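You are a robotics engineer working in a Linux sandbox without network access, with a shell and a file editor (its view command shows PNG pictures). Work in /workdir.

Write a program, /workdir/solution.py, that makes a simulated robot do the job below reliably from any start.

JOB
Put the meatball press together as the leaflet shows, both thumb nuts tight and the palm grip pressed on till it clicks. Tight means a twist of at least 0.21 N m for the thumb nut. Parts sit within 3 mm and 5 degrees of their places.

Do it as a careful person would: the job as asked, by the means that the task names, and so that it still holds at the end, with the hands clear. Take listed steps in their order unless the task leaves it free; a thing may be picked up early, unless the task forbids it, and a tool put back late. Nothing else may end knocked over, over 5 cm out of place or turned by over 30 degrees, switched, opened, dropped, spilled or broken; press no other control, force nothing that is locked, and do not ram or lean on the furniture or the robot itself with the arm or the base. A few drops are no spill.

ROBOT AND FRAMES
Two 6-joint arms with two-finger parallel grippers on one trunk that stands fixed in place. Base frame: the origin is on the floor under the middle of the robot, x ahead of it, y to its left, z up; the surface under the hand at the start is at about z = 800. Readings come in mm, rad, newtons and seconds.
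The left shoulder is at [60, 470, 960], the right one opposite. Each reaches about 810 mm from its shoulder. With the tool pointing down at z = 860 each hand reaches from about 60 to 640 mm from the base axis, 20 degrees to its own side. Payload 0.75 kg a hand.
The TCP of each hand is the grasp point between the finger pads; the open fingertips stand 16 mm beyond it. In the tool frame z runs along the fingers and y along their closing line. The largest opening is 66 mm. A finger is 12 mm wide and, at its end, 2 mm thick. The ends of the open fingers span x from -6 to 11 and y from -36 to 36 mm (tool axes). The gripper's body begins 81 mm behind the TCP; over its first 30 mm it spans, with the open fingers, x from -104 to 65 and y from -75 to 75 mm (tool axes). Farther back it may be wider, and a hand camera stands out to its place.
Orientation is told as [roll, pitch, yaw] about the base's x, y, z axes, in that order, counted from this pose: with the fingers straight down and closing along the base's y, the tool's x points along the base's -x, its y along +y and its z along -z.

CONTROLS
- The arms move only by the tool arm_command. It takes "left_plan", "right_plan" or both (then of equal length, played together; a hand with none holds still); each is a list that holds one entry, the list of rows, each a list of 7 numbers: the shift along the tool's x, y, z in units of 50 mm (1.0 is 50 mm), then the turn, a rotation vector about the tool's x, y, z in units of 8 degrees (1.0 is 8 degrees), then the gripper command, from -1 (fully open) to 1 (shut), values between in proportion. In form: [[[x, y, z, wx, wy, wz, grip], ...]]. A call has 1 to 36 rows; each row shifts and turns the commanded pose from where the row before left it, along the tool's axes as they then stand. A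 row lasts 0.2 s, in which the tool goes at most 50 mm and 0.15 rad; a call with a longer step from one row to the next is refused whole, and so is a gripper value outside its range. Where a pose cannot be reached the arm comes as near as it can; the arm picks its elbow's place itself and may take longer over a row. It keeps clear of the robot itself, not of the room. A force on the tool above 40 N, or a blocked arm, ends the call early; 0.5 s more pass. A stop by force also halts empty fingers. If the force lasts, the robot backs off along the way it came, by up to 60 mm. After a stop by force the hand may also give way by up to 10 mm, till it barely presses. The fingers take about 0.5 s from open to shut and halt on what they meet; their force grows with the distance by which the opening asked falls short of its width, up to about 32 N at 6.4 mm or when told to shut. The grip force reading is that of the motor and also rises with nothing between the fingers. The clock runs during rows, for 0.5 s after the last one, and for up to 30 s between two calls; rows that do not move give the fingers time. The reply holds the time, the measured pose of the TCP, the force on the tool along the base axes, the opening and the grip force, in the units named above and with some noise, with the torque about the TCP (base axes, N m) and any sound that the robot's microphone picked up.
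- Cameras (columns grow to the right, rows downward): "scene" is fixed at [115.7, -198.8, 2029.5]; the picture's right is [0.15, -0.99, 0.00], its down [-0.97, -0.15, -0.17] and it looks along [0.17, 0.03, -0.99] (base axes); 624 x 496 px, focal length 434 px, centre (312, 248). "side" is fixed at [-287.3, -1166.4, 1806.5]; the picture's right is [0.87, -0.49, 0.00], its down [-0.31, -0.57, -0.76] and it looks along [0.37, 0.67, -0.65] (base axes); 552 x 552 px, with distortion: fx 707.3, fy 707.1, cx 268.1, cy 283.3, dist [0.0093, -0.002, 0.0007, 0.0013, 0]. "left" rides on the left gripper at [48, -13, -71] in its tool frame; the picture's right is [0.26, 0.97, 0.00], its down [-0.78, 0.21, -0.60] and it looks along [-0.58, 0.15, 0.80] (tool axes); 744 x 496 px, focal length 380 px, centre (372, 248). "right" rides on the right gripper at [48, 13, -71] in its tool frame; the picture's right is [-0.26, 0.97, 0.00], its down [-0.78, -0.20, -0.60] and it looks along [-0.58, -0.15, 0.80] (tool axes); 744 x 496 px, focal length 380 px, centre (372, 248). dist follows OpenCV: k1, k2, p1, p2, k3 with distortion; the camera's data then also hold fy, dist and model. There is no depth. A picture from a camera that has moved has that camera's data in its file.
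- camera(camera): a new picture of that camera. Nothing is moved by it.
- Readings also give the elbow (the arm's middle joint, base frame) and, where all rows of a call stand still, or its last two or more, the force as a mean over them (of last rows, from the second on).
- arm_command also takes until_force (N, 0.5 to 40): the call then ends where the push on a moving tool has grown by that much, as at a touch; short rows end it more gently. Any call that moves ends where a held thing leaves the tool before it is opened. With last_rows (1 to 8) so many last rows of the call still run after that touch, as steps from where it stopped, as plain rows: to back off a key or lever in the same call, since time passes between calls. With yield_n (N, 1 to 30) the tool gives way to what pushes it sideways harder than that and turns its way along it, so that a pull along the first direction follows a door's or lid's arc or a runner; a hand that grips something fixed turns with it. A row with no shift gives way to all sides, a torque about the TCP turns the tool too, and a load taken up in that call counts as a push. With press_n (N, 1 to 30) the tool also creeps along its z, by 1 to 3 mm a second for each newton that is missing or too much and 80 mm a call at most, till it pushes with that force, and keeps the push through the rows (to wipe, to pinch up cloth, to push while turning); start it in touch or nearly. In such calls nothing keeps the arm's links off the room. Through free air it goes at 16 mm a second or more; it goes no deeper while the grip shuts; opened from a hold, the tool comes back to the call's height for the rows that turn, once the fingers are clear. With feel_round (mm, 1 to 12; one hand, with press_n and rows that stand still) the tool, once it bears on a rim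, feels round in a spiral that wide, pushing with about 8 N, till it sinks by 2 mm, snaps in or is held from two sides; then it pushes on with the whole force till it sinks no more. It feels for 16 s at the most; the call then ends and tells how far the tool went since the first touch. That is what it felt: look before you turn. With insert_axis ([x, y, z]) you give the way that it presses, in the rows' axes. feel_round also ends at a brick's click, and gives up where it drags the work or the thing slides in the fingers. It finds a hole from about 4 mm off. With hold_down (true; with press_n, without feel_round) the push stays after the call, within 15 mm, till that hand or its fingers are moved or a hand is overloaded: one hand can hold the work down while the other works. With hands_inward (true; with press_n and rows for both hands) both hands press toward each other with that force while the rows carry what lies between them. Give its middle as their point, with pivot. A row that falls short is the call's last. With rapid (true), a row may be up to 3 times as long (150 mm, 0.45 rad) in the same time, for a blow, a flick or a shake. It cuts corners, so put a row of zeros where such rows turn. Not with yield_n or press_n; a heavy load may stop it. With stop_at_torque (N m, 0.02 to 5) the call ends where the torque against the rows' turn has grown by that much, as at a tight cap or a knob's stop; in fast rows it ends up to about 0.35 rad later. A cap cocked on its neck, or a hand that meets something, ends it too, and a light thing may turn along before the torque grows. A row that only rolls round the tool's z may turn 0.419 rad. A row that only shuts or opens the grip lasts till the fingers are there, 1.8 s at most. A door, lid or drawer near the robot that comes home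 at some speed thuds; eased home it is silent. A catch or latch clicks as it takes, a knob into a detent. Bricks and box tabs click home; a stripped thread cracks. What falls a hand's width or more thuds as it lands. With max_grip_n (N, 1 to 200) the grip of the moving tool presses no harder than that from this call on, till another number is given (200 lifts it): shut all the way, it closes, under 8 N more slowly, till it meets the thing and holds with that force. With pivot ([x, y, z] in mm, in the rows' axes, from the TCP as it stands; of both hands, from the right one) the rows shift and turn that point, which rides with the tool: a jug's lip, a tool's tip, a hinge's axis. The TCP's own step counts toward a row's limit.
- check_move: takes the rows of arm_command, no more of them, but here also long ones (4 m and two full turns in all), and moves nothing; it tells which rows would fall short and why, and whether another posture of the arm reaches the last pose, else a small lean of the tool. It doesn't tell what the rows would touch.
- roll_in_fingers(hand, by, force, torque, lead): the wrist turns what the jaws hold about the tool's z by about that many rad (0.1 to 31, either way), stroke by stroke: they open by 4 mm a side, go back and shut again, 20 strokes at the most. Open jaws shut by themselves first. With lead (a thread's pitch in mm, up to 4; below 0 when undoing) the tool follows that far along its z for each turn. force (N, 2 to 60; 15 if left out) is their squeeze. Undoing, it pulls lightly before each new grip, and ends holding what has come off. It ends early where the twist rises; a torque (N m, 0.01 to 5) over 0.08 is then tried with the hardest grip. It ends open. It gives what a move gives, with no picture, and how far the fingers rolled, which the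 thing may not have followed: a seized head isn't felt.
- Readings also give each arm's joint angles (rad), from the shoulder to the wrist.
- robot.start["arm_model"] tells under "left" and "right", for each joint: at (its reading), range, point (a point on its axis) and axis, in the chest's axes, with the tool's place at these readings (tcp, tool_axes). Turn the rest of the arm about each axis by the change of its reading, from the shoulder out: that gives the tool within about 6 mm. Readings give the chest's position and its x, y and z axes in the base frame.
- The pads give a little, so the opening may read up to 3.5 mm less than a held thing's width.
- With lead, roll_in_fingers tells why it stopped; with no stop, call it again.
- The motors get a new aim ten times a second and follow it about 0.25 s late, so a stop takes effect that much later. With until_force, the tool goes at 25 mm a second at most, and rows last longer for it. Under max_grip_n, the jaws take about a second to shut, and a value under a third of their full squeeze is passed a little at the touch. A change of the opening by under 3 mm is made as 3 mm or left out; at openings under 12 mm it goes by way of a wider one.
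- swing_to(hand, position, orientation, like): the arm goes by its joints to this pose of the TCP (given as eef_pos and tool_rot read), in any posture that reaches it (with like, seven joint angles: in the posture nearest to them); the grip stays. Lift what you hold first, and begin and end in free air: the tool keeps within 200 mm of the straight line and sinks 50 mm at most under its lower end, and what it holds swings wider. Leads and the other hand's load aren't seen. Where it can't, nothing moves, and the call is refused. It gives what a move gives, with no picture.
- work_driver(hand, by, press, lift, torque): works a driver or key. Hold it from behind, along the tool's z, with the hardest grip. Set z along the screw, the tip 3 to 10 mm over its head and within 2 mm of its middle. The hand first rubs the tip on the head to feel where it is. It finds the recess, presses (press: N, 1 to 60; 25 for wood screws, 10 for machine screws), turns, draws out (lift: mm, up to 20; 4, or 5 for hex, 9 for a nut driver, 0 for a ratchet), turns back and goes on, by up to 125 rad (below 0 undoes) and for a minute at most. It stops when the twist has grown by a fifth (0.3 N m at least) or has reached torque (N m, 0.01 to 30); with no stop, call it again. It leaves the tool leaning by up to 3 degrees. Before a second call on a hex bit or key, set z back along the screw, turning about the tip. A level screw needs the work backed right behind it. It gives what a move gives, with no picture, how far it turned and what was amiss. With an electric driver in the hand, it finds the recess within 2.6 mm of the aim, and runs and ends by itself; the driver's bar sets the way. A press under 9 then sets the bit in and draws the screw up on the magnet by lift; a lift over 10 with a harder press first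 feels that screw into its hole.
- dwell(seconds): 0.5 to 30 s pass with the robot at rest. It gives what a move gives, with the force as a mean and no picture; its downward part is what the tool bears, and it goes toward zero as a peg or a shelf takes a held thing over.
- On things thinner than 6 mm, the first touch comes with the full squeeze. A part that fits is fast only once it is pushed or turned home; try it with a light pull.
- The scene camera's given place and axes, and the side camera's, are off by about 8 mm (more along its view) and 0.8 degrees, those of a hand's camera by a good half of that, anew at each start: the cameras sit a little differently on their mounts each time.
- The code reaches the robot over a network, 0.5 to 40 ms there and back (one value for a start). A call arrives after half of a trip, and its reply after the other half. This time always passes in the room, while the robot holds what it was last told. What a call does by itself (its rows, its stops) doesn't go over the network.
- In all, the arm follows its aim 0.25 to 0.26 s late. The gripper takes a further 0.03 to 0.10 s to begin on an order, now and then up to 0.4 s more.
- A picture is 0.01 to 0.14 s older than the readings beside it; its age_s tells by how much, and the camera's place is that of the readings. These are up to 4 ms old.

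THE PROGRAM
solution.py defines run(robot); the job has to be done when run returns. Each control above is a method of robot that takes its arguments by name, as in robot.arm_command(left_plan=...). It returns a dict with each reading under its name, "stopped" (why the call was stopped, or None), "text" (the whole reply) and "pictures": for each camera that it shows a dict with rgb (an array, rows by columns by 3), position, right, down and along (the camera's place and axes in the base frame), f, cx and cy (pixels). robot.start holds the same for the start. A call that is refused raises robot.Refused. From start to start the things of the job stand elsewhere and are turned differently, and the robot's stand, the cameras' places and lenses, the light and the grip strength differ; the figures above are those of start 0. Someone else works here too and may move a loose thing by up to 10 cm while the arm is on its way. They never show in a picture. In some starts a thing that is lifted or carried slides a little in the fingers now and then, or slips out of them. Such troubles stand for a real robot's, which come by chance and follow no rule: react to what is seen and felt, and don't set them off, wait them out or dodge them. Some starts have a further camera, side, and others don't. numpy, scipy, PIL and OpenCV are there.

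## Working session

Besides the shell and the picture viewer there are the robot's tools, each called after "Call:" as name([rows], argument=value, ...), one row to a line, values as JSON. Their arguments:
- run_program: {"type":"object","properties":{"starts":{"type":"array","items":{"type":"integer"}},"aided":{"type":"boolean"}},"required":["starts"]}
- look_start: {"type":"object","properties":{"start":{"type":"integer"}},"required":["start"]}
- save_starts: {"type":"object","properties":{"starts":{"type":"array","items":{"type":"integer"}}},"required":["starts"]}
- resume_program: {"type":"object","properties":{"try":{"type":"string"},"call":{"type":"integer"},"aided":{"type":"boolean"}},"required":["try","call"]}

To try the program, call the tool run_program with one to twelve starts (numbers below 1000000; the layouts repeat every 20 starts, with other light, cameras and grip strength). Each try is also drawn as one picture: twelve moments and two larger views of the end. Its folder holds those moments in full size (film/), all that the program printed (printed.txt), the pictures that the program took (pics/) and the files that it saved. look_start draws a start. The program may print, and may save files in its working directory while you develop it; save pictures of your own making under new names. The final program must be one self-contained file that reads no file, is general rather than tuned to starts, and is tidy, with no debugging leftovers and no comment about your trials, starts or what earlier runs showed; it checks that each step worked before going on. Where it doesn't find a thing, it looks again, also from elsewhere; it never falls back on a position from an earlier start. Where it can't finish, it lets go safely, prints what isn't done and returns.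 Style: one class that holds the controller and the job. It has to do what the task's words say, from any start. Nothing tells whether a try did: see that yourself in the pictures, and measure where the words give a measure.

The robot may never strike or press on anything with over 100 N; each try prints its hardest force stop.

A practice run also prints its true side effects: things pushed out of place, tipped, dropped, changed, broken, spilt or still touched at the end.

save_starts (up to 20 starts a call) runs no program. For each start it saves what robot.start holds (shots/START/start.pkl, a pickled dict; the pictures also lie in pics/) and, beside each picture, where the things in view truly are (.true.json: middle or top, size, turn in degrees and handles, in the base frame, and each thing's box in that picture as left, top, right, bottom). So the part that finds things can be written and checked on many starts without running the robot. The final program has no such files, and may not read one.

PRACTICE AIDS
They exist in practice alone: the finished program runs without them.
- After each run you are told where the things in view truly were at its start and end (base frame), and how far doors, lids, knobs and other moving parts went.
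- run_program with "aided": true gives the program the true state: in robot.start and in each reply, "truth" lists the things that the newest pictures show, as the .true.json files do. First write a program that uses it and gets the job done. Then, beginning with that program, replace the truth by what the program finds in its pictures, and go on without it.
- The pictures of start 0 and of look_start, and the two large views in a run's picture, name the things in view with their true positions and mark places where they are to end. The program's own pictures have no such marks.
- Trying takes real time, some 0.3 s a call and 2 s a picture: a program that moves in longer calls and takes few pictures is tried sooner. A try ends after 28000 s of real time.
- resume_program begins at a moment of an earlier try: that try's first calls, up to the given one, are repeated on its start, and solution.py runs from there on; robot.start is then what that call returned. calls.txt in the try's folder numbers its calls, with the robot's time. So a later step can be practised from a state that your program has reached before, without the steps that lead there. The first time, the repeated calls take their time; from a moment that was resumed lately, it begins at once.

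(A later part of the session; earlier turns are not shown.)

View /workdir/runs/002_start3/pics/000_right.png

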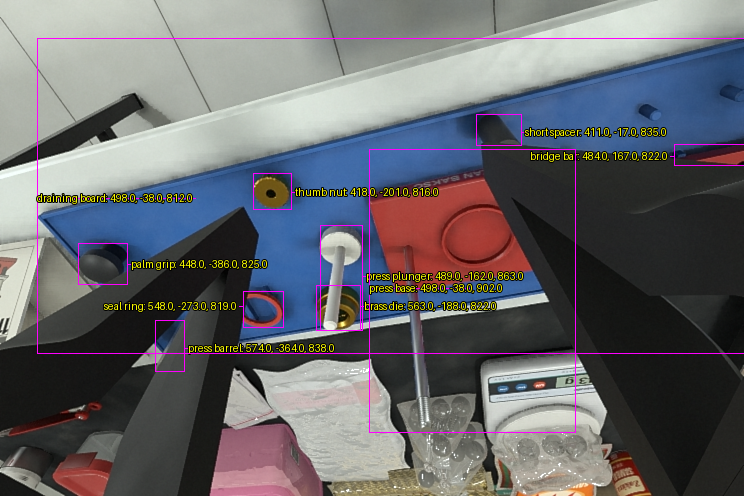

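View /workdir/runs/002_start3/pics/000_left.png

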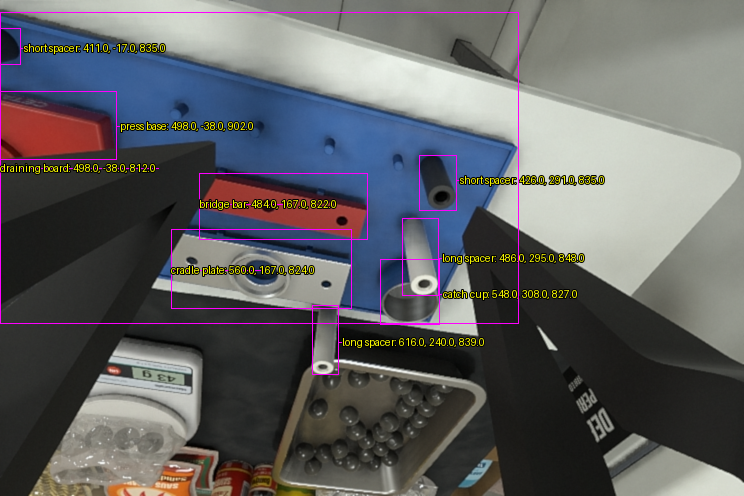

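```bash
cd /workdir; python3 -c "
import pickle, cv2, numpy as np
for cam in ['left','right']:
    ims=[]
    for s in range(1,10):
        d=pickle.load(open(f'shots/{s}/start.pkl','rb'))
        im=d['pictures'][cam]['rgb'][...,::-1].copy()
        p=d['pictures'][cam]
        print(s,cam,im.shape,p['f'],p['cx'],p['cy'],d[cam+'_eef_pos'],list(p.keys()))
        ims.append(cv2.resize(im,(620,413)))
    cv2.imwrite(f'v/{cam}.png',np.vstack([np.hstack(ims[i:i+3]) for i in (0,3,6)]))
for s in range(20):
    d=pickle.load(open(f'shots/{s}/start.pkl','rb'))
    print(s,{c:(p['rgb'].shape,p['f'],p.get('dist')) for c,p in d['pictures'].items()},d['chest position'])
"
```

```text
1 left (496, 744, 3) 379.6 372.0 248.0 [331.5, 254.2, 1083.9] ['position', 'right', 'down', 'along', 'f', 'cx', 'cy', 'age_s', 'rgb']
2 left (496, 744, 3) 379.6 372.0 248.0 [328.0, 130.9, 1029.0] ['position', 'right', 'down', 'along', 'f', 'cx', 'cy', 'age_s', 'rgb']
3 left (496, 744, 3) 379.6 372.0 248.0 [358.9, 213.3, 1029.0] ['position', 'right', 'down', 'along', 'f', 'cx', 'cy', 'age_s', 'rgb']
4 left (496, 744, 3) 379.6 372.0 248.0 [276.1, 314.8, 1157.7] ['position', 'right', 'down', 'along', 'f', 'cx', 'cy', 'age_s', 'rgb']
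5 left (496, 744, 3) 379.6 372.0 248.0 [311.9, 167.2, 1056.8] ['position', 'right', 'down', 'along', 'f', 'cx', 'cy', 'age_s', 'rgb']
6 left (496, 744, 3) 379.6 372.0 248.0 [354.8, 221.6, 1068.4] ['position', 'right', 'down', 'along', 'f', 'cx', 'cy', 'age_s', 'rgb']
7 left (496, 744, 3) 379.6 372.0 248.0 [317.1, 156.5, 1028.7] ['position', 'right', 'down', 'along', 'f', 'cx', 'cy', 'age_s', 'rgb']
8 left (496, 744, 3) 379.6 372.0 248.0 [281.4, 215.3, 1143.9] ['position', 'right', 'down', 'along', 'f', 'cx', 'cy', 'age_s', 'rgb']
9 left (496, 744, 3) 379.6 372.0 248.0 [280.6, 216.2, 1124.3] ['position', 'right', 'down', 'along', 'f', 'cx', 'cy', 'age_s', 'rgb']
1 right (496, 744, 3) 379.6 372.0 248.0 [351.5, -31.1, 1027.1] ['position', 'right', 'down', 'along', 'f', 'cx', 'cy', 'age_s', 'rgb']
2 right (496, 744, 3) 379.6 372.0 248.0 [325.7, -135.4, 1029.2] ['position', 'right', 'down', 'along', 'f', 'cx', 'cy', 'age_s', 'rgb']
3 right (496, 744, 3) 379.6 372.0 248.0 [339.6, -92.2, 1028.3] ['position', 'right', 'down', 'along', 'f', 'cx', 'cy', 'age_s', 'rgb']
4 right (496, 744, 3) 379.6 372.0 248.0 [288.1, 2.9, 1027.2] ['position', 'right', 'down', 'along', 'f', 'cx', 'cy', 'age_s', 'rgb']
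5 right (496, 744, 3) 379.6 372.0 248.0 [332.6, -115.0, 1028.5] ['position', 'right', 'down', 'along', 'f', 'cx', 'cy', 'age_s', 'rgb']
6 right (496, 744, 3) 379.6 372.0 248.0 [342.0, -85.9, 1027.5] ['position', 'right', 'down', 'along', 'f', 'cx', 'cy', 'age_s', 'rgb']
7 right (496, 744, 3) 379.6 372.0 248.0 [326.9, -133.0, 1029.4] ['position', 'right', 'down', 'along', 'f', 'cx', 'cy', 'age_s', 'rgb']
8 right (496, 744, 3) 379.6 372.0 248.0 [350.0, -42.5, 1027.1] ['position', 'right', 'down', 'along', 'f', 'cx', 'cy', 'age_s', 'rgb']
9 right (496, 744, 3) 379.6 372.0 248.0 [288.6, -11.9, 1053.2] ['position', 'right', 'down', 'along', 'f', 'cx', 'cy', 'age_s', 'rgb']
0 {'scene': ((496, 624, 3), 433.9, None), 'right': ((496, 744, 3), 379.6, None), 'left': ((496, 744, 3), 379.6, None), 'side': ((552, 552, 3), 707.3, array([ 0.0093, -0.002 ,  0.0007,  0.0013,  0.    ]))} [0.2, 0.1, 960.0]
1 {'scene': ((496, 624, 3), 444.5, None), 'right': ((496, 744, 3), 379.6, None), 'left': ((496, 744, 3), 379.6, None), 'side': ((552, 552, 3), 427.0, array([ 0.0093, -0.002 ,  0.0007,  0.0013,  0.    ]))} [0.0, 0.1, 959.9]
2 {'scene': ((496, 624, 3), 498.1, None), 'right': ((496, 744, 3), 379.6, None), 'left': ((496, 744, 3), 379.6, None), 'side': ((552, 552, 3), 752.4, array([ 0.0093, -0.002 ,  0.0007,  0.0013,  0.    ]))} [0.1, -0.3, 960.2]
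3 {'scene': ((496, 624, 3), 597.7, None), 'right': ((496, 744, 3), 379.6, None), 'left': ((496, 744, 3), 379.6, None), 'side': ((552, 552, 3), 574.0, array([ 0.0093, -0.002 ,  0.0007,  0.0013,  0.    ]))} [0.0, -0.1, 960.2]
4 {'scene': ((496, 624, 3), 436.5, None), 'right': ((496, 744, 3), 379.6, None), 'left': ((496, 744, 3), 379.6, None), 'side': ((552, 552, 3), 752.4, array([ 0.0093, -0.002 ,  0.0007,  0.0013,  0.    ]))} [0.0, 0.0, 960.2]
5 {'scene': ((496, 624, 3), 364.0, None), 'right': ((496, 744, 3), 379.6, None), 'left': ((496, 744, 3), 379.6, None), 'side': ((552, 552, 3), 483.7, array([ 0.0093, -0.002 ,  0.0007,  0.0013,  0.    ]))} [-0.0, -0.1, 960.0]
6 {'scene': ((496, 624, 3), 426.3, None), 'right': ((496, 744, 3), 379.6, None), 'left': ((496, 744, 3), 379.6, None), 'side': ((552, 552, 3), 532.7, array([ 0.0093, -0.002 ,  0.0007,  0.0013,  0.    ]))} [-0.1, 0.0, 960.1]
7 {'scene': ((496, 624, 3), 587.3, None), 'right': ((496, 744, 3), 379.6, None), 'left': ((496, 744, 3), 379.6, None), 'side': ((552, 552, 3), 639.8, array([ 0.0093, -0.002 ,  0.0007,  0.0013,  0.    ]))} [-0.1, -0.1, 960.2]
8 {'scene': ((496, 624, 3), 659.9, None), 'right': ((496, 744, 3), 379.6, None), 'left': ((496, 744, 3), 379.6, None), 'side': ((552, 552, 3), 608.0, array([ 0.0093, -0.002 ,  0.0007,  0.0013,  0.    ]))} [0.1, 0.2, 960.0]
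9 {'scene': ((496, 624, 3), 395.6, None), 'right': ((496, 744, 3), 379.6, None), 'left': ((496, 744, 3), 379.6, None), 'side': ((552, 552, 3), 731.0, array([ 0.0093, -0.002 ,  0.0007,  0.0013,  0.    ]))} [-0.1, 0.0, 960.0]
10 {'scene': ((496, 624, 3), 454.4, None), 'right': ((496, 744, 3), 379.6, None), 'left': ((496, 744, 3), 379.6, None), 'side': ((552, 552, 3), 657.0, array([ 0.0093, -0.002 ,  0.0007,  0.0013,  0.    ]))} [-0.1, 0.0, 960.0]
11 {'scene': ((496, 624, 3), 459.4, None), 'right': ((496, 744, 3), 379.6, None), 'left': ((496, 744, 3), 379.6, None), 'side': ((552, 552, 3), 482.4, array([ 0.0093, -0.002 ,  0.0007,  0.0013,  0.    ]))} [-0.0, 0.0, 959.9]
12 {'scene': ((496, 624, 3), 424.6, None), 'right': ((496, 744, 3), 379.6, None), 'left': ((496, 744, 3), 379.6, None), 'side': ((552, 552, 3), 721.9, array([ 0.0093, -0.002 ,  0.0007,  0.0013,  0.    ]))} [-0.1, 0.0, 960.0]
13 {'scene': ((496, 624, 3), 447.0, None), 'right': ((496, 744, 3), 379.6, None), 'left': ((496, 744, 3), 379.6, None), 'side': ((552, 552, 3), 685.1, array([ 0.0093, -0.002 ,  0.0007,  0.0013,  0.    ]))} [-0.1, -0.2, 959.9]
14 {'scene': ((496, 624, 3), 350.0, None), 'right': ((496, 744, 3), 379.6, None), 'left': ((496, 744, 3), 379.6, None), 'side': ((552, 552, 3), 752.4, array([ 0.0093, -0.002 ,  0.0007,  0.0013,  0.    ]))} [0.1, -0.0, 959.9]
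15 {'scene': ((496, 624, 3), 436.7, None), 'right': ((496, 744, 3), 379.6, None), 'left': ((496, 744, 3), 379.6, None), 'side': ((552, 552, 3), 752.4, array([ 0.0093, -0.002 ,  0.0007,  0.0013,  0.    ]))} [0.0, -0.0, 960.1]
16 {'scene': ((496, 624, 3), 389.3, None), 'right': ((496, 744, 3), 379.6, None), 'left': ((496, 744, 3), 379.6, None), 'side': ((552, 552, 3), 665.1, array([ 0.0093, -0.002 ,  0.0007,  0.0013,  0.    ]))} [-0.0, 0.0, 959.9]
17 {'scene': ((496, 624, 3), 584.6, None), 'right': ((496, 744, 3), 379.6, None), 'left': ((496, 744, 3), 379.6, None), 'side': ((552, 552, 3), 752.4, array([ 0.0093, -0.002 ,  0.0007,  0.0013,  0.    ]))} [0.1, -0.0, 960.1]
18 {'scene': ((496, 624, 3), 390.6, None), 'right': ((496, 744, 3), 379.6, None), 'left': ((496, 744, 3), 379.6, None), 'side': ((552, 552, 3), 659.0, array([ 0.0093, -0.002 ,  0.0007,  0.0013,  0.    ]))} [-0.0, 0.1, 960.1]
19 {'scene': ((496, 624, 3), 468.5, None), 'right': ((496, 744, 3), 379.6, None), 'left': ((496, 744, 3), 379.6, None), 'side': ((552, 552, 3), 752.4, array([ 0.0093, -0.002 ,  0.0007,  0.0013,  0.    ]))} [0.1, -0.0, 960.0]
```

View /workdir/v/right.png

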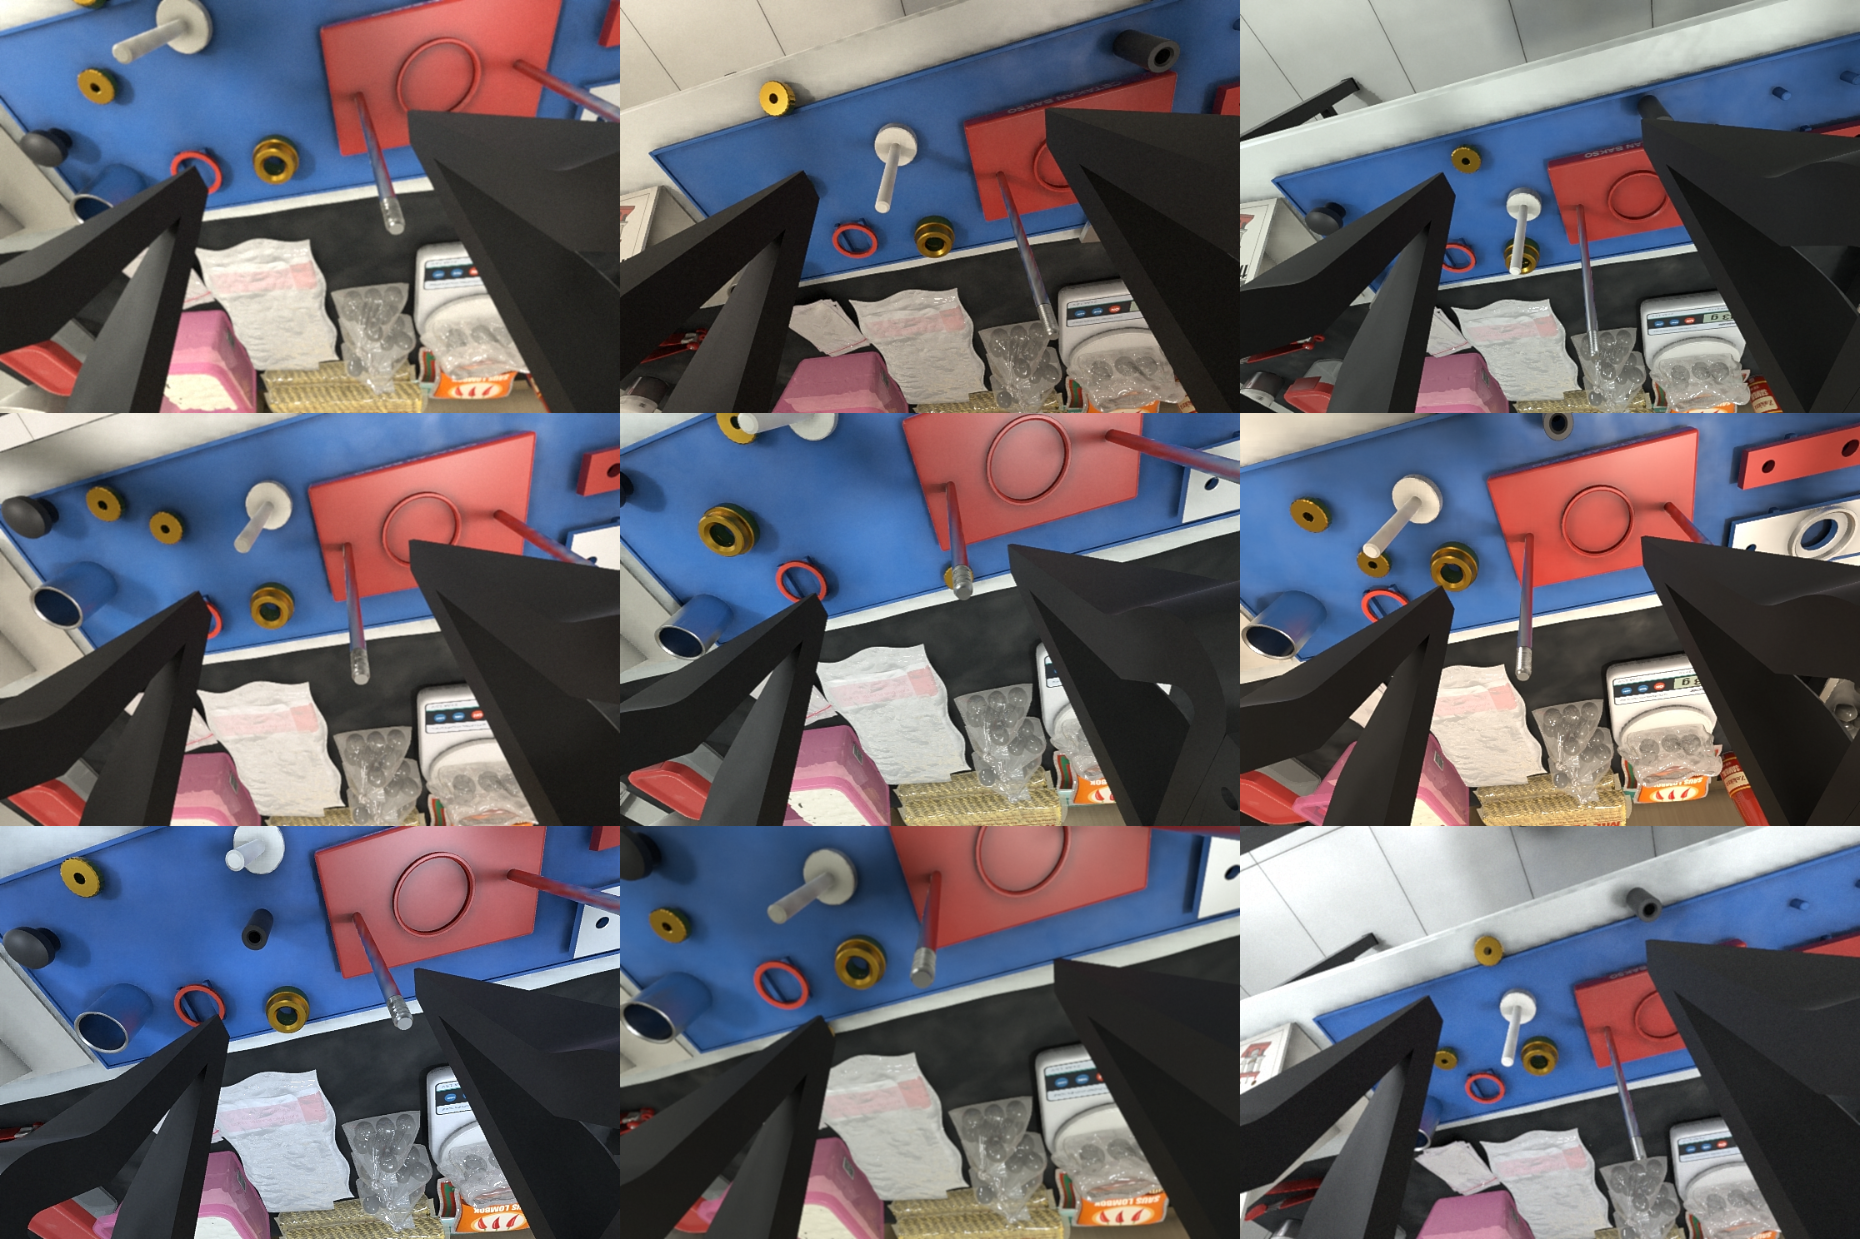

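```bash
cd /workdir; cat > solution.py <<'EOF'
import os, sys, time, pickle
import numpy as np
from scipy.spatial.transform import Rotation as Rot
R0=np.diag([-1.,1,-1])
def rpy2R(r): return Rot.from_euler('xyz',r).as_matrix()@R0
def run(robot):
    print(os.getcwd(), os.listdir('.'), sys.version, os.cpu_count())
    print([a for a in dir(robot) if not a.startswith('_')])
    log=[]
    def show(tag,r):
        log.append((tag,r))
        print(tag, r['time'], r['right_eef_pos'], r['right_tool_rot'], r['right_force'], r['right_grip_width'], r['stopped'], list(r.get('pictures',{}).keys()), time.time()%1000)
    show('start',robot.start)
    print(robot.start['truth'] if 'truth' in robot.start else None)
    z=[0,0,0,0,0,0,-1]
    for i in range(4):
        r=robot.arm_command(right_plan=[[z,z]]); show('zero',r)
    print(r['text']); print(r.keys())
    r=robot.arm_command(right_plan=[[[0,0,-1,0,0,0,-1],z]]); show('up50',r)
    r=robot.dwell(seconds=1); show('dwell',r)
    for i in range(5):
        r=robot.arm_command(right_plan=[[[-0.02,0,0,0,0,0,-1]]]); show('x+1',r)
    for i in range(5):
        r=robot.arm_command(right_plan=[[[0.02,0,0,0,0,0,-1]]]); show('x-1',r)
    for i in range(5):
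        r=robot.arm_command(right_plan=[[[0,0.02,0,0,0,0,-1]]]); show('y+1',r)
    for i in range(5):
        r=robot.arm_command(right_plan=[[[0,-0.02,0,0,0,0,-1]]]); show('y-1',r)
    r=robot.camera(camera='right'); print(r.keys()); print(r['text']); log.append(('cam',r))
    print({k:v for k,v in r['pictures']['right'].items() if k!='rgb'})
    r=robot.check_move(right_plan=[[[0,-3,0,0,0,0,-1],[0,0,0,0,-6,0,-1],[0,0,10,0,0,0,-1]]]); print(r)
    pickle.dump(log,open('log.pkl','wb'))
EOF
echo hello > testfile.txt
```

```text
(no output)
```

Call:
run_program(starts=[8], aided=true)

```text
start 8: the program ran to its end; ended at 21 s after 28 calls; force stops 0; side effects: none; picture: runs/003_start8/film.png
truly, at the start (base frame, mm): catch cup middle [398.0, 358.0, 827.0], turned -90.0 degrees; cradle plate middle [410.0, 217.0, 824.0], turned -90.0 degrees; brass die middle [398.0, -138.0, 822.0], turned -90.0 degrees; seal ring middle [398.0, -223.0, 819.0], turned -90.0 degrees; press barrel middle [380.0, -330.0, 838.0], turned -73.0 degrees; press plunger middle [326.0, -131.0, 863.0], turned -149.0 degrees; bridge bar middle [334.0, 217.0, 822.0], turned -90.0 degrees; short spacer middle [267.0, -10.0, 835.0], turned -118.0 degrees; long spacer middle [258.0, 179.0, 848.0], turned -22.0 degrees; short spacer middle [292.0, 368.0, 835.0], turned 88.0 degrees; long spacer middle [267.0, 131.0, 848.0], turned 136.0 degrees; thumb nut middle [318.0, -285.0, 816.0], turned -173.0 degrees; thumb nut middle [465.0, -222.0, 810.0], turned 168.0 degrees; palm grip middle [264.0, -267.0, 825.0], turned 174.0 degrees; press base middle [348.0, 12.0, 902.0], turned -90.0 degrees; draining board middle [348.0, 12.0, 812.0], turned -90.0 degrees
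truly, at the end (base frame, mm): catch cup middle [398.0, 358.0, 827.0], turned -90.0 degrees; cradle plate middle [410.0, 217.0, 824.0], turned -90.0 degrees; brass die middle [398.0, -138.0, 822.0], turned -90.0 degrees; seal ring middle [398.0, -223.0, 819.0], turned -90.0 degrees; press barrel middle [380.0, -330.0, 838.0], turned -73.0 degrees; press plunger middle [326.0, -131.0, 863.0], turned -149.0 degrees; bridge bar middle [334.0, 217.0, 822.0], turned -90.0 degrees; short spacer middle [267.0, -10.0, 835.0], turned -118.0 degrees; long spacer middle [258.0, 179.0, 848.0], turned -22.0 degrees; short spacer middle [292.0, 368.0, 835.0], turned 88.0 degrees; long spacer middle [267.0, 131.0, 848.0], turned 136.0 degrees; thumb nut middle [318.0, -285.0, 816.0], turned -173.0 degrees; thumb nut middle [465.0, -222.0, 810.0], turned 168.0 degrees; palm grip middle [264.0, -267.0, 825.0], turned 174.0 degrees; press base middle [348.0, 12.0, 902.0], turned -90.0 degrees; draining board middle [348.0, 12.0, 812.0], turned -90.0 degrees
3: joint 2 at its end (1 is at the shoulder); short by 10.0 mm and 0.0 rad; no clear posture reaches the last pose from here; it does with the tool turned by [0.122, -0.192, 0.14] rad about the base axes)', 'truth': [{'name': 'catch cup', 'centre': [398.0, 358.0, 827.0], 'size': [54.0, 53.0, 36.0], 'yaw': -90.0, 'tilt': 0, 'foot_top_z': [809.0, 845.0]}, {'name': 'cradle plate', 'centre': [410.0, 217.0, 824.0], 'size': [160.0, 58.0, 15.0], 'yaw': -90.0, 'tilt': 0, 'foot_top_z': [817.0, 832.0]}, {'name': 'brass die', 'centre': [398.0, -138.0, 822.0], 'size': [46.0, 45.0, 27.0], 'yaw': -90.0, 'tilt': 0, 'foot_top_z': [809.0, 836.0]}, {'name': 'seal ring', 'centre': [398.0, -223.0, 819.0], 'size': [51.0, 50.0, 5.0], 'yaw': -90.0, 'tilt':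 0, 'foot_top_z': [817.0, 822.0]}, {'name': 'press barrel', 'centre': [380.0, -330.0, 838.0], 'size': [47.0, 46.0, 58.0], 'yaw': -73.0, 'tilt': 0, 'foot_top_z': [809.0, 867.0]}, {'name': 'press plunger', 'centre': [326.0, -131.0, 863.0], 'size': [39.0, 39.0, 108.0], 'yaw': -149.0, 'tilt': 0, 'foot_top_z': [809.0, 917.0]}, {'name': 'bridge bar', 'centre': [334.0, 217.0, 822.0], 'size': [160.0, 30.0, 10.0], 'yaw': -90.0, 'tilt': 0, 'foot_top_z': [817.0, 827.0]}, {'name': 'short spacer', 'centre': [267.0, -10.0, 835.0], 'size': [20.0, 20.0, 52.0], 'yaw': -118.0, 'tilt': 0, 'foot_top_z': [809.0, 861.0]}, {'name': 'long spacer', 'centre': [258.0, 179.0, 848.0], 'size': [20.0, 20.0, 79.0], 'yaw': -22.0, 'tilt': 0, 'foot_top_z': [809.0, 888.0]}, {'name': 'short spacer', 'centre': [292.0, 368.0, 835.0], 'size': [20.0, 20.0, 52.0], 'yaw': 88.0, 'tilt': 0, 'foot_top_z': [809.0, 861.0]}, {'name': 'long spacer', 'centre': [267.0, 131.0, 848.0], 'size': [20.0, 20.0, 79.0], 'yaw': 136.0, 'tilt': 0, 'foot_top_z': [809.0, 888.0]}, {'name': 'thumb nut', 'centre': [318.0, -285.0, 816.0], 'size': [30.0, 29.0, 15.0], 'yaw': -173.0, 'tilt': 0, 'foot_top_z': [809.0, 824.0]}, {'name': 'thumb nut', 'centre': [465.0, -222.0, 810.0], 'size': [30.0, 29.0, 15.0], 'yaw': 168.0, 'tilt': 23, 'foot_top_z': [796.0, 825.0]}, {'name': 'palm grip', 'centre': [264.0, -267.0, 825.0], 'size': [36.0, 36.0, 32.0], 'yaw': 174.0, 'tilt': 0, 'foot_top_z': [809.0, 841.0]}, {'name': 'press base', 'centre': [348.0, 12.0, 902.0], 'size': [170.0, 110.0, 187.0], 'yaw': -90.0, 'tilt': 0, 'foot_top_z': [809.0, 996.0]}, {'name': 'draining board', 'centre': [348.0, 12.0, 812.0], 'size': [780.0, 210.0, 25.0], 'yaw': -90.0, 'tilt': 0, 'foot_top_z': [800.0, 825.0]}], 'pictures': {}}
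```

```bash
cd /workdir; ls -R runs/003_start8 | head -50; cut -c1-600 runs/003_start8/printed.txt; head -40 runs/003_start8/calls.txt | cut -c1-300
```

```text
runs/003_start8:
calls.txt
film
film.png
log.pkl
pics
printed.txt
solution.py

runs/003_start8/film:
00_0s.png
01_0s.png
02_6s.png
03_6s.png
04_6s.png
05_12s.png
06_12s.png
07_17s.png
08_17s.png
09_17s.png
10_21s.png
11_21s.png

runs/003_start8/pics:
000_left.json
000_left.png
000_right.json
000_right.png
000_scene.json
000_scene.png
000_side.json
000_side.png
030_right.json
030_right.png
/workdir/runs/003_start8 ['.link', 'solution.py', 'printed.txt', 'pics'] 3.13.15 (main, Aug  5 2026, 12:25:43) [GCC 15.3.0] 2
['Refused', 'start']
start 0.0 [350.0, -42.5, 1027.1] [-0.016, 0.012, 0.003] [-0.1, 1.4, 1.5] 65.9 None ['scene', 'right', 'left', 'side'] 234.98179626464844
[{'name': 'catch cup', 'centre': [398.0, 358.0, 827.0], 'size': [54.0, 53.0, 36.0], 'yaw': -90.0, 'tilt': 0, 'foot_top_z': [809.0, 845.0]}, {'name': 'cradle plate', 'centre': [410.0, 217.0, 824.0], 'size': [160.0, 58.0, 15.0], 'yaw': -90.0, 'tilt': 0, 'foot_top_z': [817.0, 832.0]}, {'name': 'brass die', 'centre': [398.0, -138.0, 822.0], 'size': [46.0, 45.0, 27.0], 'yaw': -90.0, 'tilt': 0, 'foot_top_z': [809.0, 836.0]}, {'name': 'seal ring', 'centre': [398.0, -223.0, 819.0], 'size': [51.0, 50.0, 5.0], 'yaw': -90.0, 'tilt': 0, 'foot_top_z': [817.0, 822.0]}, {'name': 'press barrel', 'centre': [38
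zero 1.0 [350.1, -41.7, 1026.4] [-0.014, 0.01, 0.005] [7.2, 10.4, 5.7] 65.9 None [] 235.5925488471985
zero 1.9 [350.1, -41.7, 1026.3] [-0.014, 0.01, 0.005] [6.7, 9.2, 3.7] 65.9 None [] 236.14943027496338
zero 2.8 [350.1, -41.8, 1026.2] [-0.014, 0.01, 0.005] [6.3, 9.2, 4.5] 65.9 None [] 236.71077871322632
zero 3.8 [350.0, -41.8, 1026.2] [-0.014, 0.01, 0.005] [4.8, 7.9, 4.3] 65.9 None [] 237.2546181678772
time: 3.8
left_eef_pos: [281.3, 215.4, 1143.8]
left_tool_rot: [0.01, 0.007, -0.002]
left_force: [1.1, -1.6, 1.7]
left_mean force: [1.14, -1.75, 1.79]
left_moment: [0.09, 0.07, -0.02]
left_grip_width: 65.9
left_grip_force: 0.1
left_joint angles: [0.855, -0.026, 0.0, 1.321, 0.0, 1.861, 0.853]
left_elbow: [93.8, 431.0, 1261.2]
right_eef_pos: [350.0, -41.8, 1026.2]
right_tool_rot: [-0.014, 0.01, 0.005]
right_force: [4.8, 7.9, 4.3]
right_mean force: [5.65, 8.2, 4.12]
right_moment: [-0.17, 0.06, -0.01]
right_grip_width: 65.9
right_grip_force: 0.0
right_joint angles: [0.974, 0.641, 0.0, 0.726, 0.002, 1.794, 0.97]
right_elbow: [187.1, -282.1, 1164.9]
right joints allow a turn about the tool's z of: [2.094, -4.014]
chest position: [0.1, 0.2, 960.0]
chest axes: [[1.0, 0.0, 0.0], [0.0, 1.0, 0.0], [0.0, 0.0, 1.0]]
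dict_keys(['stopped', 'text', 'time', 'left_eef_pos', 'left_tool_rot', 'left_force', 'left_mean force', 'left_moment', 'left_grip_width', 'left_grip_force', 'left_joint angles', 'left_elbow', 'right_eef_pos', 'right_tool_rot', 'right_force', 'right_mean force', 'right_moment', 'right_grip_width', 'right_grip_force', 'right_joint angles', 'right_elbow', "right joints allow a turn about the tool's z of", 'chest position', 'chest axes', 'truth', 'pictures'])
up50 4.8 [348.5, -44.2, 1072.0] [-0.014, 0.012, 0.003] [-5.2, -9.6, -3.9] 65.9 None [] 237.91699504852295
dwell 6.4 [348.5, -43.9, 1072.6] [-0.012, 0.011, 0.004] [-5.2, -7.7, -3.0] 65.9 None [] 238.6984555721283
x+1 7.1 [348.8, -43.6, 1074.3] [-0.009, 0.007, 0.004] [-5.7, -9.5, -4.3] 65.9 None [] 239.31527161598206
x+1 7.8 [349.1, -43.2, 1074.3] [-0.007, 0.005, 0.004] [1.7, 3.2, 3.2] 65.9 None [] 239.73506212234497
x+1 8.6 [349.7, -43.8, 1074.1] [-0.007, 0.005, 0.004] [-2.8, -3.4, 0.7] 65.9 None [] 240.16335034370422
x+1 9.3 [349.7, -43.8, 1074.0] [-0.007, 0.005, 0.004] [-2.8, -2.7, 0.4] 65.9 None [] 240.60037207603455
x+1 10.0 [350.9, -43.7, 1073.6] [-0.007, 0.007, 0.004] [-4.4, -6.1, -3.1] 65.9 None [] 241.037593126297
x-1 10.8 [351.1, -43.5, 1073.8] [-0.007, 0.005, 0.004] [-2.9, -3.1, -1.2] 65.9 None [] 241.48855566978455
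x-1 11.5 [351.0, -43.5, 1073.7] [-0.007, 0.005, 0.004] [-2.3, -3.9, -1.0] 65.9 None [] 242.02676343917847
x-1 12.2 [352.1, -42.3, 1061.6] [-0.024, 0.019, 0.003] [7.5, 11.9, 2.7] 65.9 None [] 242.7152864933014
x-1 13.0 [351.5, -43.0, 1062.2] [-0.024, 0.019, 0.003] [9.2, 13.6, 4.6] 65.9 None [] 243.23291611671448
x-1 13.7 [350.2, -42.4, 1061.9] [-0.024, 0.019, 0.003] [9.5, 14.6, 5.2] 65.9 None [] 243.74581098556519
y+1 14.4 [348.8, -43.7, 1069.2] [-0.016, 0.012, 0.004] [-4.0, -7.3, -4.4] 65.9 None [] 244.24912095069885
y+1 15.2 [348.0, -43.6, 1074.4] [-0.007, 0.007, 0.005] [-6.6, -9.8, -4.1] 65.9 None [] 244.77844333648682
y+1 15.9 [348.6, -41.9, 1075.2] [-0.003, 0.003, 0.004] [-3.0, -3.9, 0.2] 65.9 None [] 245.2860507965088
y+1 16.7 [347.9, -41.6, 1075.6] [-0.002, 0.003, 0.005] [-1.0, -1.3, 0.5] 65.9 None [] 245.84418201446533
y+1 17.5 [347.8, -41.6, 1075.1] [-0.003, 0.003, 0.005] [-1.8, -4.6, -0.7] 65.9 None [] 246.50418043136597
y-1 18.2 [347.8, -41.6, 1075.0] [-0.003, 0.005, 0.005] [-2.0, -2.9, -0.2] 65.9 None [] 246.99715065956116
y-1 18.9 [347.6, -41.9, 1074.9] [-0.005, 0.005, 0.005] [-3.6, -4.4, -0.9] 65.9 None [] 247.50940370559692
y-1 19.7 [347.6, -42.0, 1074.8] [-0.005, 0.005, 0.005] [-2.2, -1.5, -0.6] 65.9 None [] 248.04210209846497
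y-1 20.4 [347.6, -42.0, 1074.7] [-0.005, 0.005, 0.005] [-1.4, -2.4, -1.0] 65.9 None [] 248.55336809158325
y-1 21.1 [348.4, -41.1, 1062.4] [-0.025, 0.019, 0.005] [8.6, 13.5, 3.1] 65.9 None [] 249.0584592819214
dict_keys(['stopped', 'text', 'taken', 'truth', 'pictures'])
taken
{'position': array([ 302. ,  -26.5, 1133.9]), 'right': array([ 0.2523,  0.9673, -0.0276]), 'down': array([ 0.7863, -0.1883,  0.5885]), 'along': array([ 0.564 , -0.1702, -0.808 ]), 'f': 379.6, 'cx': 372.0, 'cy': 248.0, 'age_s': 0.107}
{'stopped': None, 'text': 'right hand would fall short: row 3 (row 3: joint 2 at its end (1 is at the shoulder); short by 10.0 mm and 0.0 rad; no clear posture reaches the last pose from here; it does with the tool turned by [0.122, -0.192, 0.14] rad about the base axes)', 'right hand would fall short': 'row 3 (row 3: joint 2 at its end (1 is at the shoulder); short by 10.0 mm and 0.0 rad; no clear posture reaches the last pose from here; it does with the tool turned by [0.122, -0.192, 0.14] rad about the base axes)', 'truth': [{'name': 'catch cup', 'centre': [398.0, 358.0, 827.0], 'size': [54
1 1.0 s arm_command
2 1.9 s arm_command
3 2.8 s arm_command
4 3.8 s arm_command
5 4.8 s arm_command
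6 6.4 s dwell
7 7.1 s arm_command
8 7.8 s arm_command
9 8.6 s arm_command
10 9.3 s arm_command
11 10.0 s arm_command
12 10.8 s arm_command
13 11.5 s arm_command
14 12.2 s arm_command
15 13.0 s arm_command
16 13.7 s arm_command
17 14.4 s arm_command
18 15.2 s arm_command
19 15.9 s arm_command
20 16.7 s arm_command
21 17.5 s arm_command
22 18.2 s arm_command
23 18.9 s arm_command
24 19.7 s arm_command
25 20.4 s arm_command
26 21.1 s arm_command
27 21.2 s camera
28 21.2 s check_move
```

View /workdir/runs/003_start8/film.png

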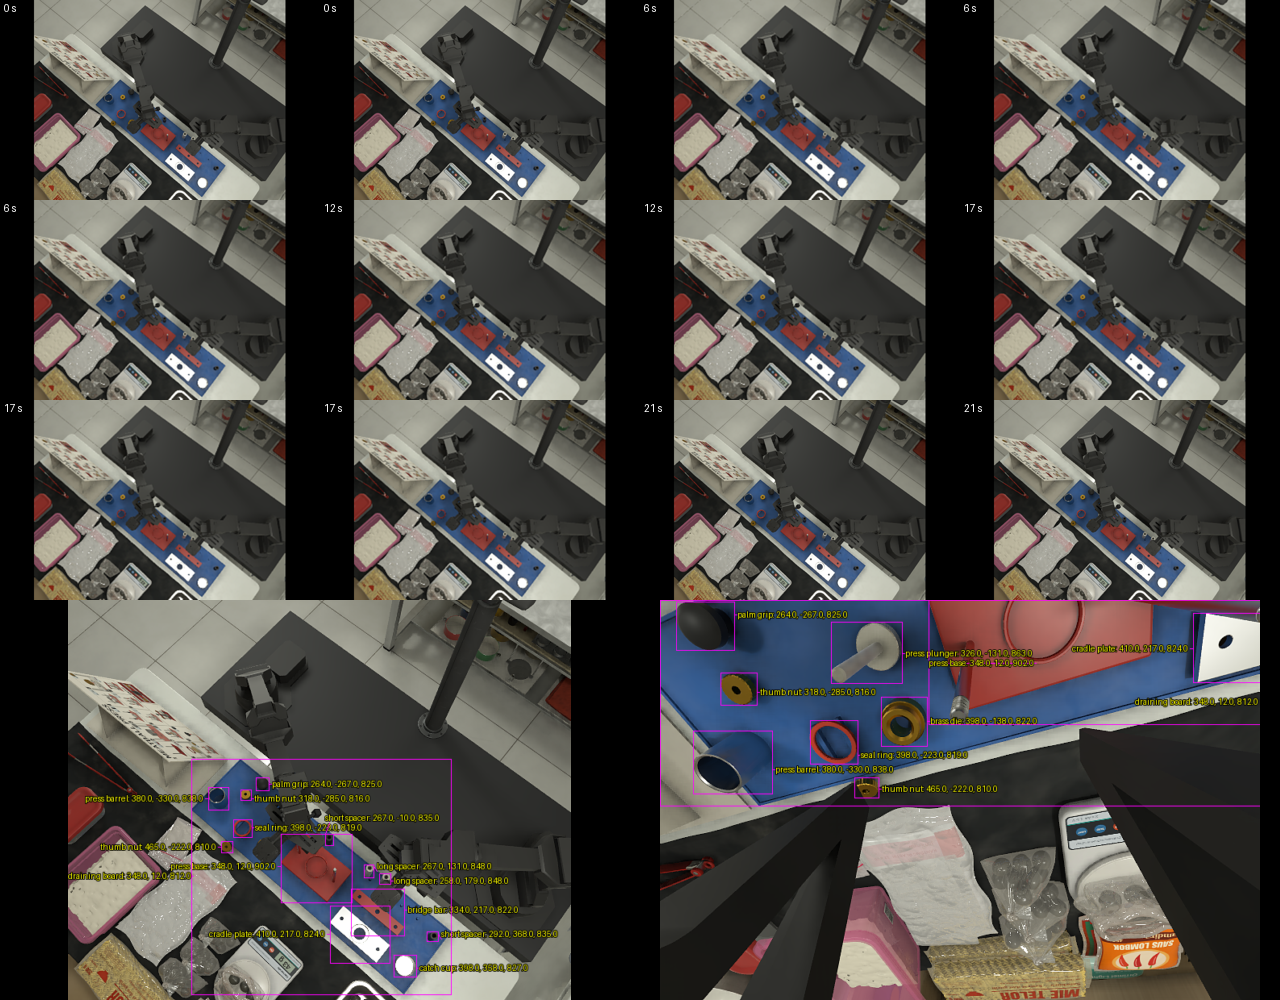

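```bash
cd /workdir; rm testfile.txt; mkdir -p dev; cat > dev/kin.py <<'EOF'
import numpy as np
from scipy.spatial.transform import Rotation as Rot
R0=np.diag([-1.,1,-1])
def rpy2R(r): return Rot.from_euler('xyz',r).as_matrix()@R0
def R2rpy(R): return Rot.from_matrix(R@R0).as_euler('xyz')
def rv(v): return Rot.from_rotvec(v).as_matrix()
def logR(R): return Rot.from_matrix(R).as_rotvec()
IDX=[0,1,3,4,5,6]
class Chain:
    def __init__(s,m,chest=(0,0,960.)):
        c=np.array(chest)
        s.at=np.array(m['at'])[IDX]; s.pt=np.array(m['point'])[IDX]+c
        a=np.array(m['axis'])[IDX]; s.ax=a/np.linalg.norm(a,axis=1)[:,None]
        s.tcp=np.array(m['tcp'])+c; s.R=Rot.from_matrix(np.array(m['tool_axes']).T).as_matrix()
        s.rng=np.array(m['range'])[IDX]
    def fk(s,q,full=False):
        R=np.eye(3); t=np.zeros(3); P=[];A=[];Ts=[]
        for i in range(6):
            P.append(R@s.pt[i]+t); A.append(R@s.ax[i])
            r=rv(s.ax[i]*(q[i]-s.at[i])); t=R@(s.pt[i]-r@s.pt[i])+t; R=R@r; Ts.append((R,t))
        p=R@s.tcp+t
        if full: return p,R@s.R,np.array(P),np.array(A),Ts
        return p,R@s.R
    def jac(s,q):
        p,R,P,A,_=s.fk(q,True)
        return np.vstack([np.cross(A,p-P).T,A.T])
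    def ik(s,p,R,q):
        q=np.array(q,float)
        for _ in range(40):
            p1,R1=s.fk(q); e=np.r_[p-p1,logR(R@R1.T)]
            if np.abs(e[:3]).max()<1e-3 and np.abs(e[3:]).max()<1e-5: break
            d=np.linalg.solve(s.jac(q),e); q+=d*min(1,0.4/np.abs(d).max())
        return q
EOF
cat > solution.py <<'EOF'
import os, sys, time, pickle
sys.path.insert(0,'/workdir/dev')
from kin import *
def run(robot):
    log=[]
    def cmd(tag,rows,**k):
        r=robot.arm_command(right_plan=[[list(x)+[0]*(6-len(x))+[-1] for x in rows]],**k)
        log.append((tag,rows,r))
        print(tag, r['time'], r['right_eef_pos'], r['right_tool_rot'], r['right_force'], r['right_joint angles'], r['stopped'])
    log.append(('start',[],robot.start))
    z=[0,0,0]
    cmd('up50',[[0,0,-1]])
    for i in range(3): cmd('zero',[z])
    cmd('up20',[[0,0,-.4]])
    for i in range(2): cmd('zero5',[z]*5)
    for i in range(3): cmd('tiny',[[0,0,-.002]])
    for i in range(3): cmd('tiny5',[[0,0,-.0004]]*5)
    cmd('y-100',[[0,-.5,0]]*4)
    cmd('y-100+z',[[0,-.5,0]]*4+[z]*5)
    cmd('y+50 slow',[[0,.1,0]]*10)
    cmd('y+10 slow',[[0,.02,0]]*10)
    cmd('y-10 slow',[[0,-.02,0]]*10)
    cmd('x+10 slow',[[-.02,0,0]]*10)
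    cmd('x-10 slow',[[.02,0,0]]*10)
    cmd('dn10 slow',[[0,0,.02]]*10)
    cmd('up10 slow',[[0,0,-.02]]*10)
    for i in range(4): cmd('x+3',[[-.06,0,0]])
    for i in range(4): cmd('x-3',[[.06,0,0]])
    for i in range(4): cmd('y+3',[[0,.06,0]])
    for i in range(4): cmd('y-3',[[0,-.06,0]])
    for i in range(4): cmd('dn3',[[0,0,.06]])
    for i in range(4): cmd('up3',[[0,0,-.06]])
    for i in range(8): cmd('x+1',[[-.02,0,0]])
    for i in range(8): cmd('x-1',[[.02,0,0]])
    for i in range(3): cmd('x+10',[[-.2,0,0]])
    for i in range(3): cmd('x-10',[[.2,0,0]])
    cmd('dn30 uf',[[0,0,.06]]*10,until_force=15)
    cmd('up30',[[0,0,-.06]]*10)
    pickle.dump(log,open('log.pkl','wb'))
EOF
```

```text
(no output)
```

Call:
run_program(starts=[8])

```text
start 8: the program ran to its end; ended at 74 s after 70 calls; force stops 0; side effects: none; picture: runs/004_start8/film.png
truly, at the start (base frame, mm): catch cup middle [398.0, 358.0, 827.0], turned -90.0 degrees; cradle plate middle [410.0, 217.0, 824.0], turned -90.0 degrees; brass die middle [398.0, -138.0, 822.0], turned -90.0 degrees; seal ring middle [398.0, -223.0, 819.0], turned -90.0 degrees; press barrel middle [380.0, -330.0, 838.0], turned -73.0 degrees; press plunger middle [326.0, -131.0, 863.0], turned -149.0 degrees; bridge bar middle [334.0, 217.0, 822.0], turned -90.0 degrees; short spacer middle [267.0, -10.0, 835.0], turned -118.0 degrees; long spacer middle [258.0, 179.0, 848.0], turned -22.0 degrees; short spacer middle [292.0, 368.0, 835.0], turned 88.0 degrees; long spacer middle [267.0, 131.0, 848.0], turned 136.0 degrees; thumb nut middle [318.0, -285.0, 816.0], turned -173.0 degrees; thumb nut middle [465.0, -222.0, 810.0], turned 168.0 degrees; palm grip middle [264.0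, -267.0, 825.0], turned 174.0 degrees; press base middle [348.0, 12.0, 902.0], turned -90.0 degrees; draining board middle [348.0, 12.0, 812.0], turned -90.0 degrees
truly, at the end (base frame, mm): catch cup middle [398.0, 358.0, 827.0], turned -90.0 degrees; cradle plate middle [410.0, 217.0, 824.0], turned -90.0 degrees; brass die middle [398.0, -138.0, 822.0], turned -90.0 degrees; seal ring middle [398.0, -223.0, 819.0], turned -90.0 degrees; press barrel middle [380.0, -330.0, 838.0], turned -73.0 degrees; press plunger middle [326.0, -131.0, 863.0], turned -149.0 degrees; bridge bar middle [334.0, 217.0, 822.0], turned -90.0 degrees; short spacer middle [267.0, -10.0, 835.0], turned -118.0 degrees; long spacer middle [258.0, 179.0, 848.0], turned -22.0 degrees; short spacer middle [292.0, 368.0, 835.0], turned 88.0 degrees; long spacer middle [267.0, 131.0, 848.0], turned 136.0 degrees; thumb nut middle [318.0, -285.0, 816.0], turned -173.0 degrees; thumb nut middle [465.0, -222.0, 810.0], turned 168.0 degrees; palm grip middle [264.0, -267.0, 825.0], turned 174.0 degrees; press base middle [348.0, 12.0, 902.0], turned -90.0 degrees; zip bag of flour middle [543.0, -330.0, 828.0], turned -76.0 degrees
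-0.007, 0.012, 0.003] [-5.9, -5.2, -5.7] [0.752, 0.161, 0.0, 1.333, 0.005, 1.663, 0.747] None
x+1 57.5 [354.2, -193.6, 1071.8] [-0.003, 0.011, 0.003] [-7.2, -7.4, -5.1] [0.752, 0.161, 0.0, 1.326, 0.005, 1.665, 0.747] None
x+1 58.2 [355.6, -194.4, 1072.8] [-0.003, 0.011, 0.003] [-7.1, -6.8, -5.5] [0.749, 0.162, 0.0, 1.321, 0.005, 1.667, 0.744] None
x+1 58.9 [356.1, -194.3, 1072.9] [-0.003, 0.009, 0.003] [-5.9, -5.4, -3.6] [0.747, 0.164, 0.0, 1.319, 0.005, 1.669, 0.744] None
x-1 59.6 [356.1, -194.3, 1073.0] [-0.003, 0.009, 0.003] [-5.2, -5.0, -3.0] [0.747, 0.164, 0.0, 1.319, 0.005, 1.669, 0.744] None
x-1 60.4 [356.3, -194.3, 1072.9] [-0.003, 0.009, 0.003] [-3.1, -2.2, -0.7] [0.747, 0.164, 0.0, 1.319, 0.005, 1.669, 0.744] None
x-1 61.1 [356.3, -194.3, 1072.9] [-0.003, 0.009, 0.003] [0.8, -0.3, 0.7] [0.747, 0.164, 0.0, 1.318, 0.005, 1.669, 0.744] None
x-1 61.9 [356.3, -194.3, 1072.9] [-0.003, 0.009, 0.003] [3.8, 3.2, 4.0] [0.747, 0.164, 0.0, 1.318, 0.005, 1.669, 0.744] None
x-1 62.6 [355.6, -193.5, 1072.7] [-0.003, 0.011, 0.003] [3.9, 2.9, 3.0] [0.75, 0.164, 0.0, 1.319, 0.005, 1.669, 0.745] None
x-1 63.3 [354.4, -193.3, 1071.4] [-0.005, 0.012, 0.005] [6.0, 6.1, 3.7] [0.752, 0.164, 0.0, 1.323, 0.005, 1.667, 0.747] None
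x-1 64.1 [353.9, -193.7, 1069.4] [-0.009, 0.016, 0.005] [7.6, 6.8, 4.5] [0.752, 0.164, 0.0, 1.33, 0.005, 1.665, 0.747] None
x-1 64.8 [353.1, -193.1, 1069.1] [-0.009, 0.016, 0.005] [7.5, 6.7, 4.3] [0.754, 0.164, 0.0, 1.332, 0.005, 1.665, 0.749] None
x+10 65.5 [358.2, -194.7, 1071.3] [-0.003, 0.01, 0.002] [-6.6, -5.7, -5.1] [0.744, 0.168, 0.0, 1.318, 0.005, 1.665, 0.742] None
x+10 66.3 [367.6, -195.0, 1072.0] [-0.003, 0.01, 0.004] [-7.1, -7.3, -6.2] [0.728, 0.194, 0.0, 1.279, 0.005, 1.679, 0.724] None
x+10 67.0 [378.3, -194.7, 1071.0] [-0.003, 0.01, 0.002] [-7.4, -7.2, -5.6] [0.71, 0.223, 0.0, 1.241, 0.005, 1.688, 0.709] None
x-10 67.7 [373.6, -192.9, 1066.5] [-0.014, 0.021, 0.005] [11.1, 9.1, 5.3] [0.721, 0.225, 0.0, 1.257, 0.005, 1.686, 0.716] None
x-10 68.5 [362.6, -193.4, 1068.1] [-0.012, 0.019, 0.007] [9.1, 7.3, 5.0] [0.738, 0.19, 0.0, 1.299, 0.005, 1.677, 0.731] None
x-10 69.2 [352.7, -193.3, 1067.9] [-0.012, 0.019, 0.005] [8.8, 7.6, 3.8] [0.756, 0.164, 0.0, 1.335, 0.005, 1.665, 0.749] None
dn30 uf 71.7 [351.3, -192.5, 1038.7] [-0.01, 0.017, 0.005] [8.2, 8.5, 3.6] [0.759, 0.161, 0.0, 1.438, 0.005, 1.566, 0.752] None
up30 74.3 [350.4, -193.7, 1066.9] [-0.012, 0.019, 0.005] [-2.8, -2.6, -4.5] [0.759, 0.159, 0.0, 1.347, 0.005, 1.66, 0.752] None
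```

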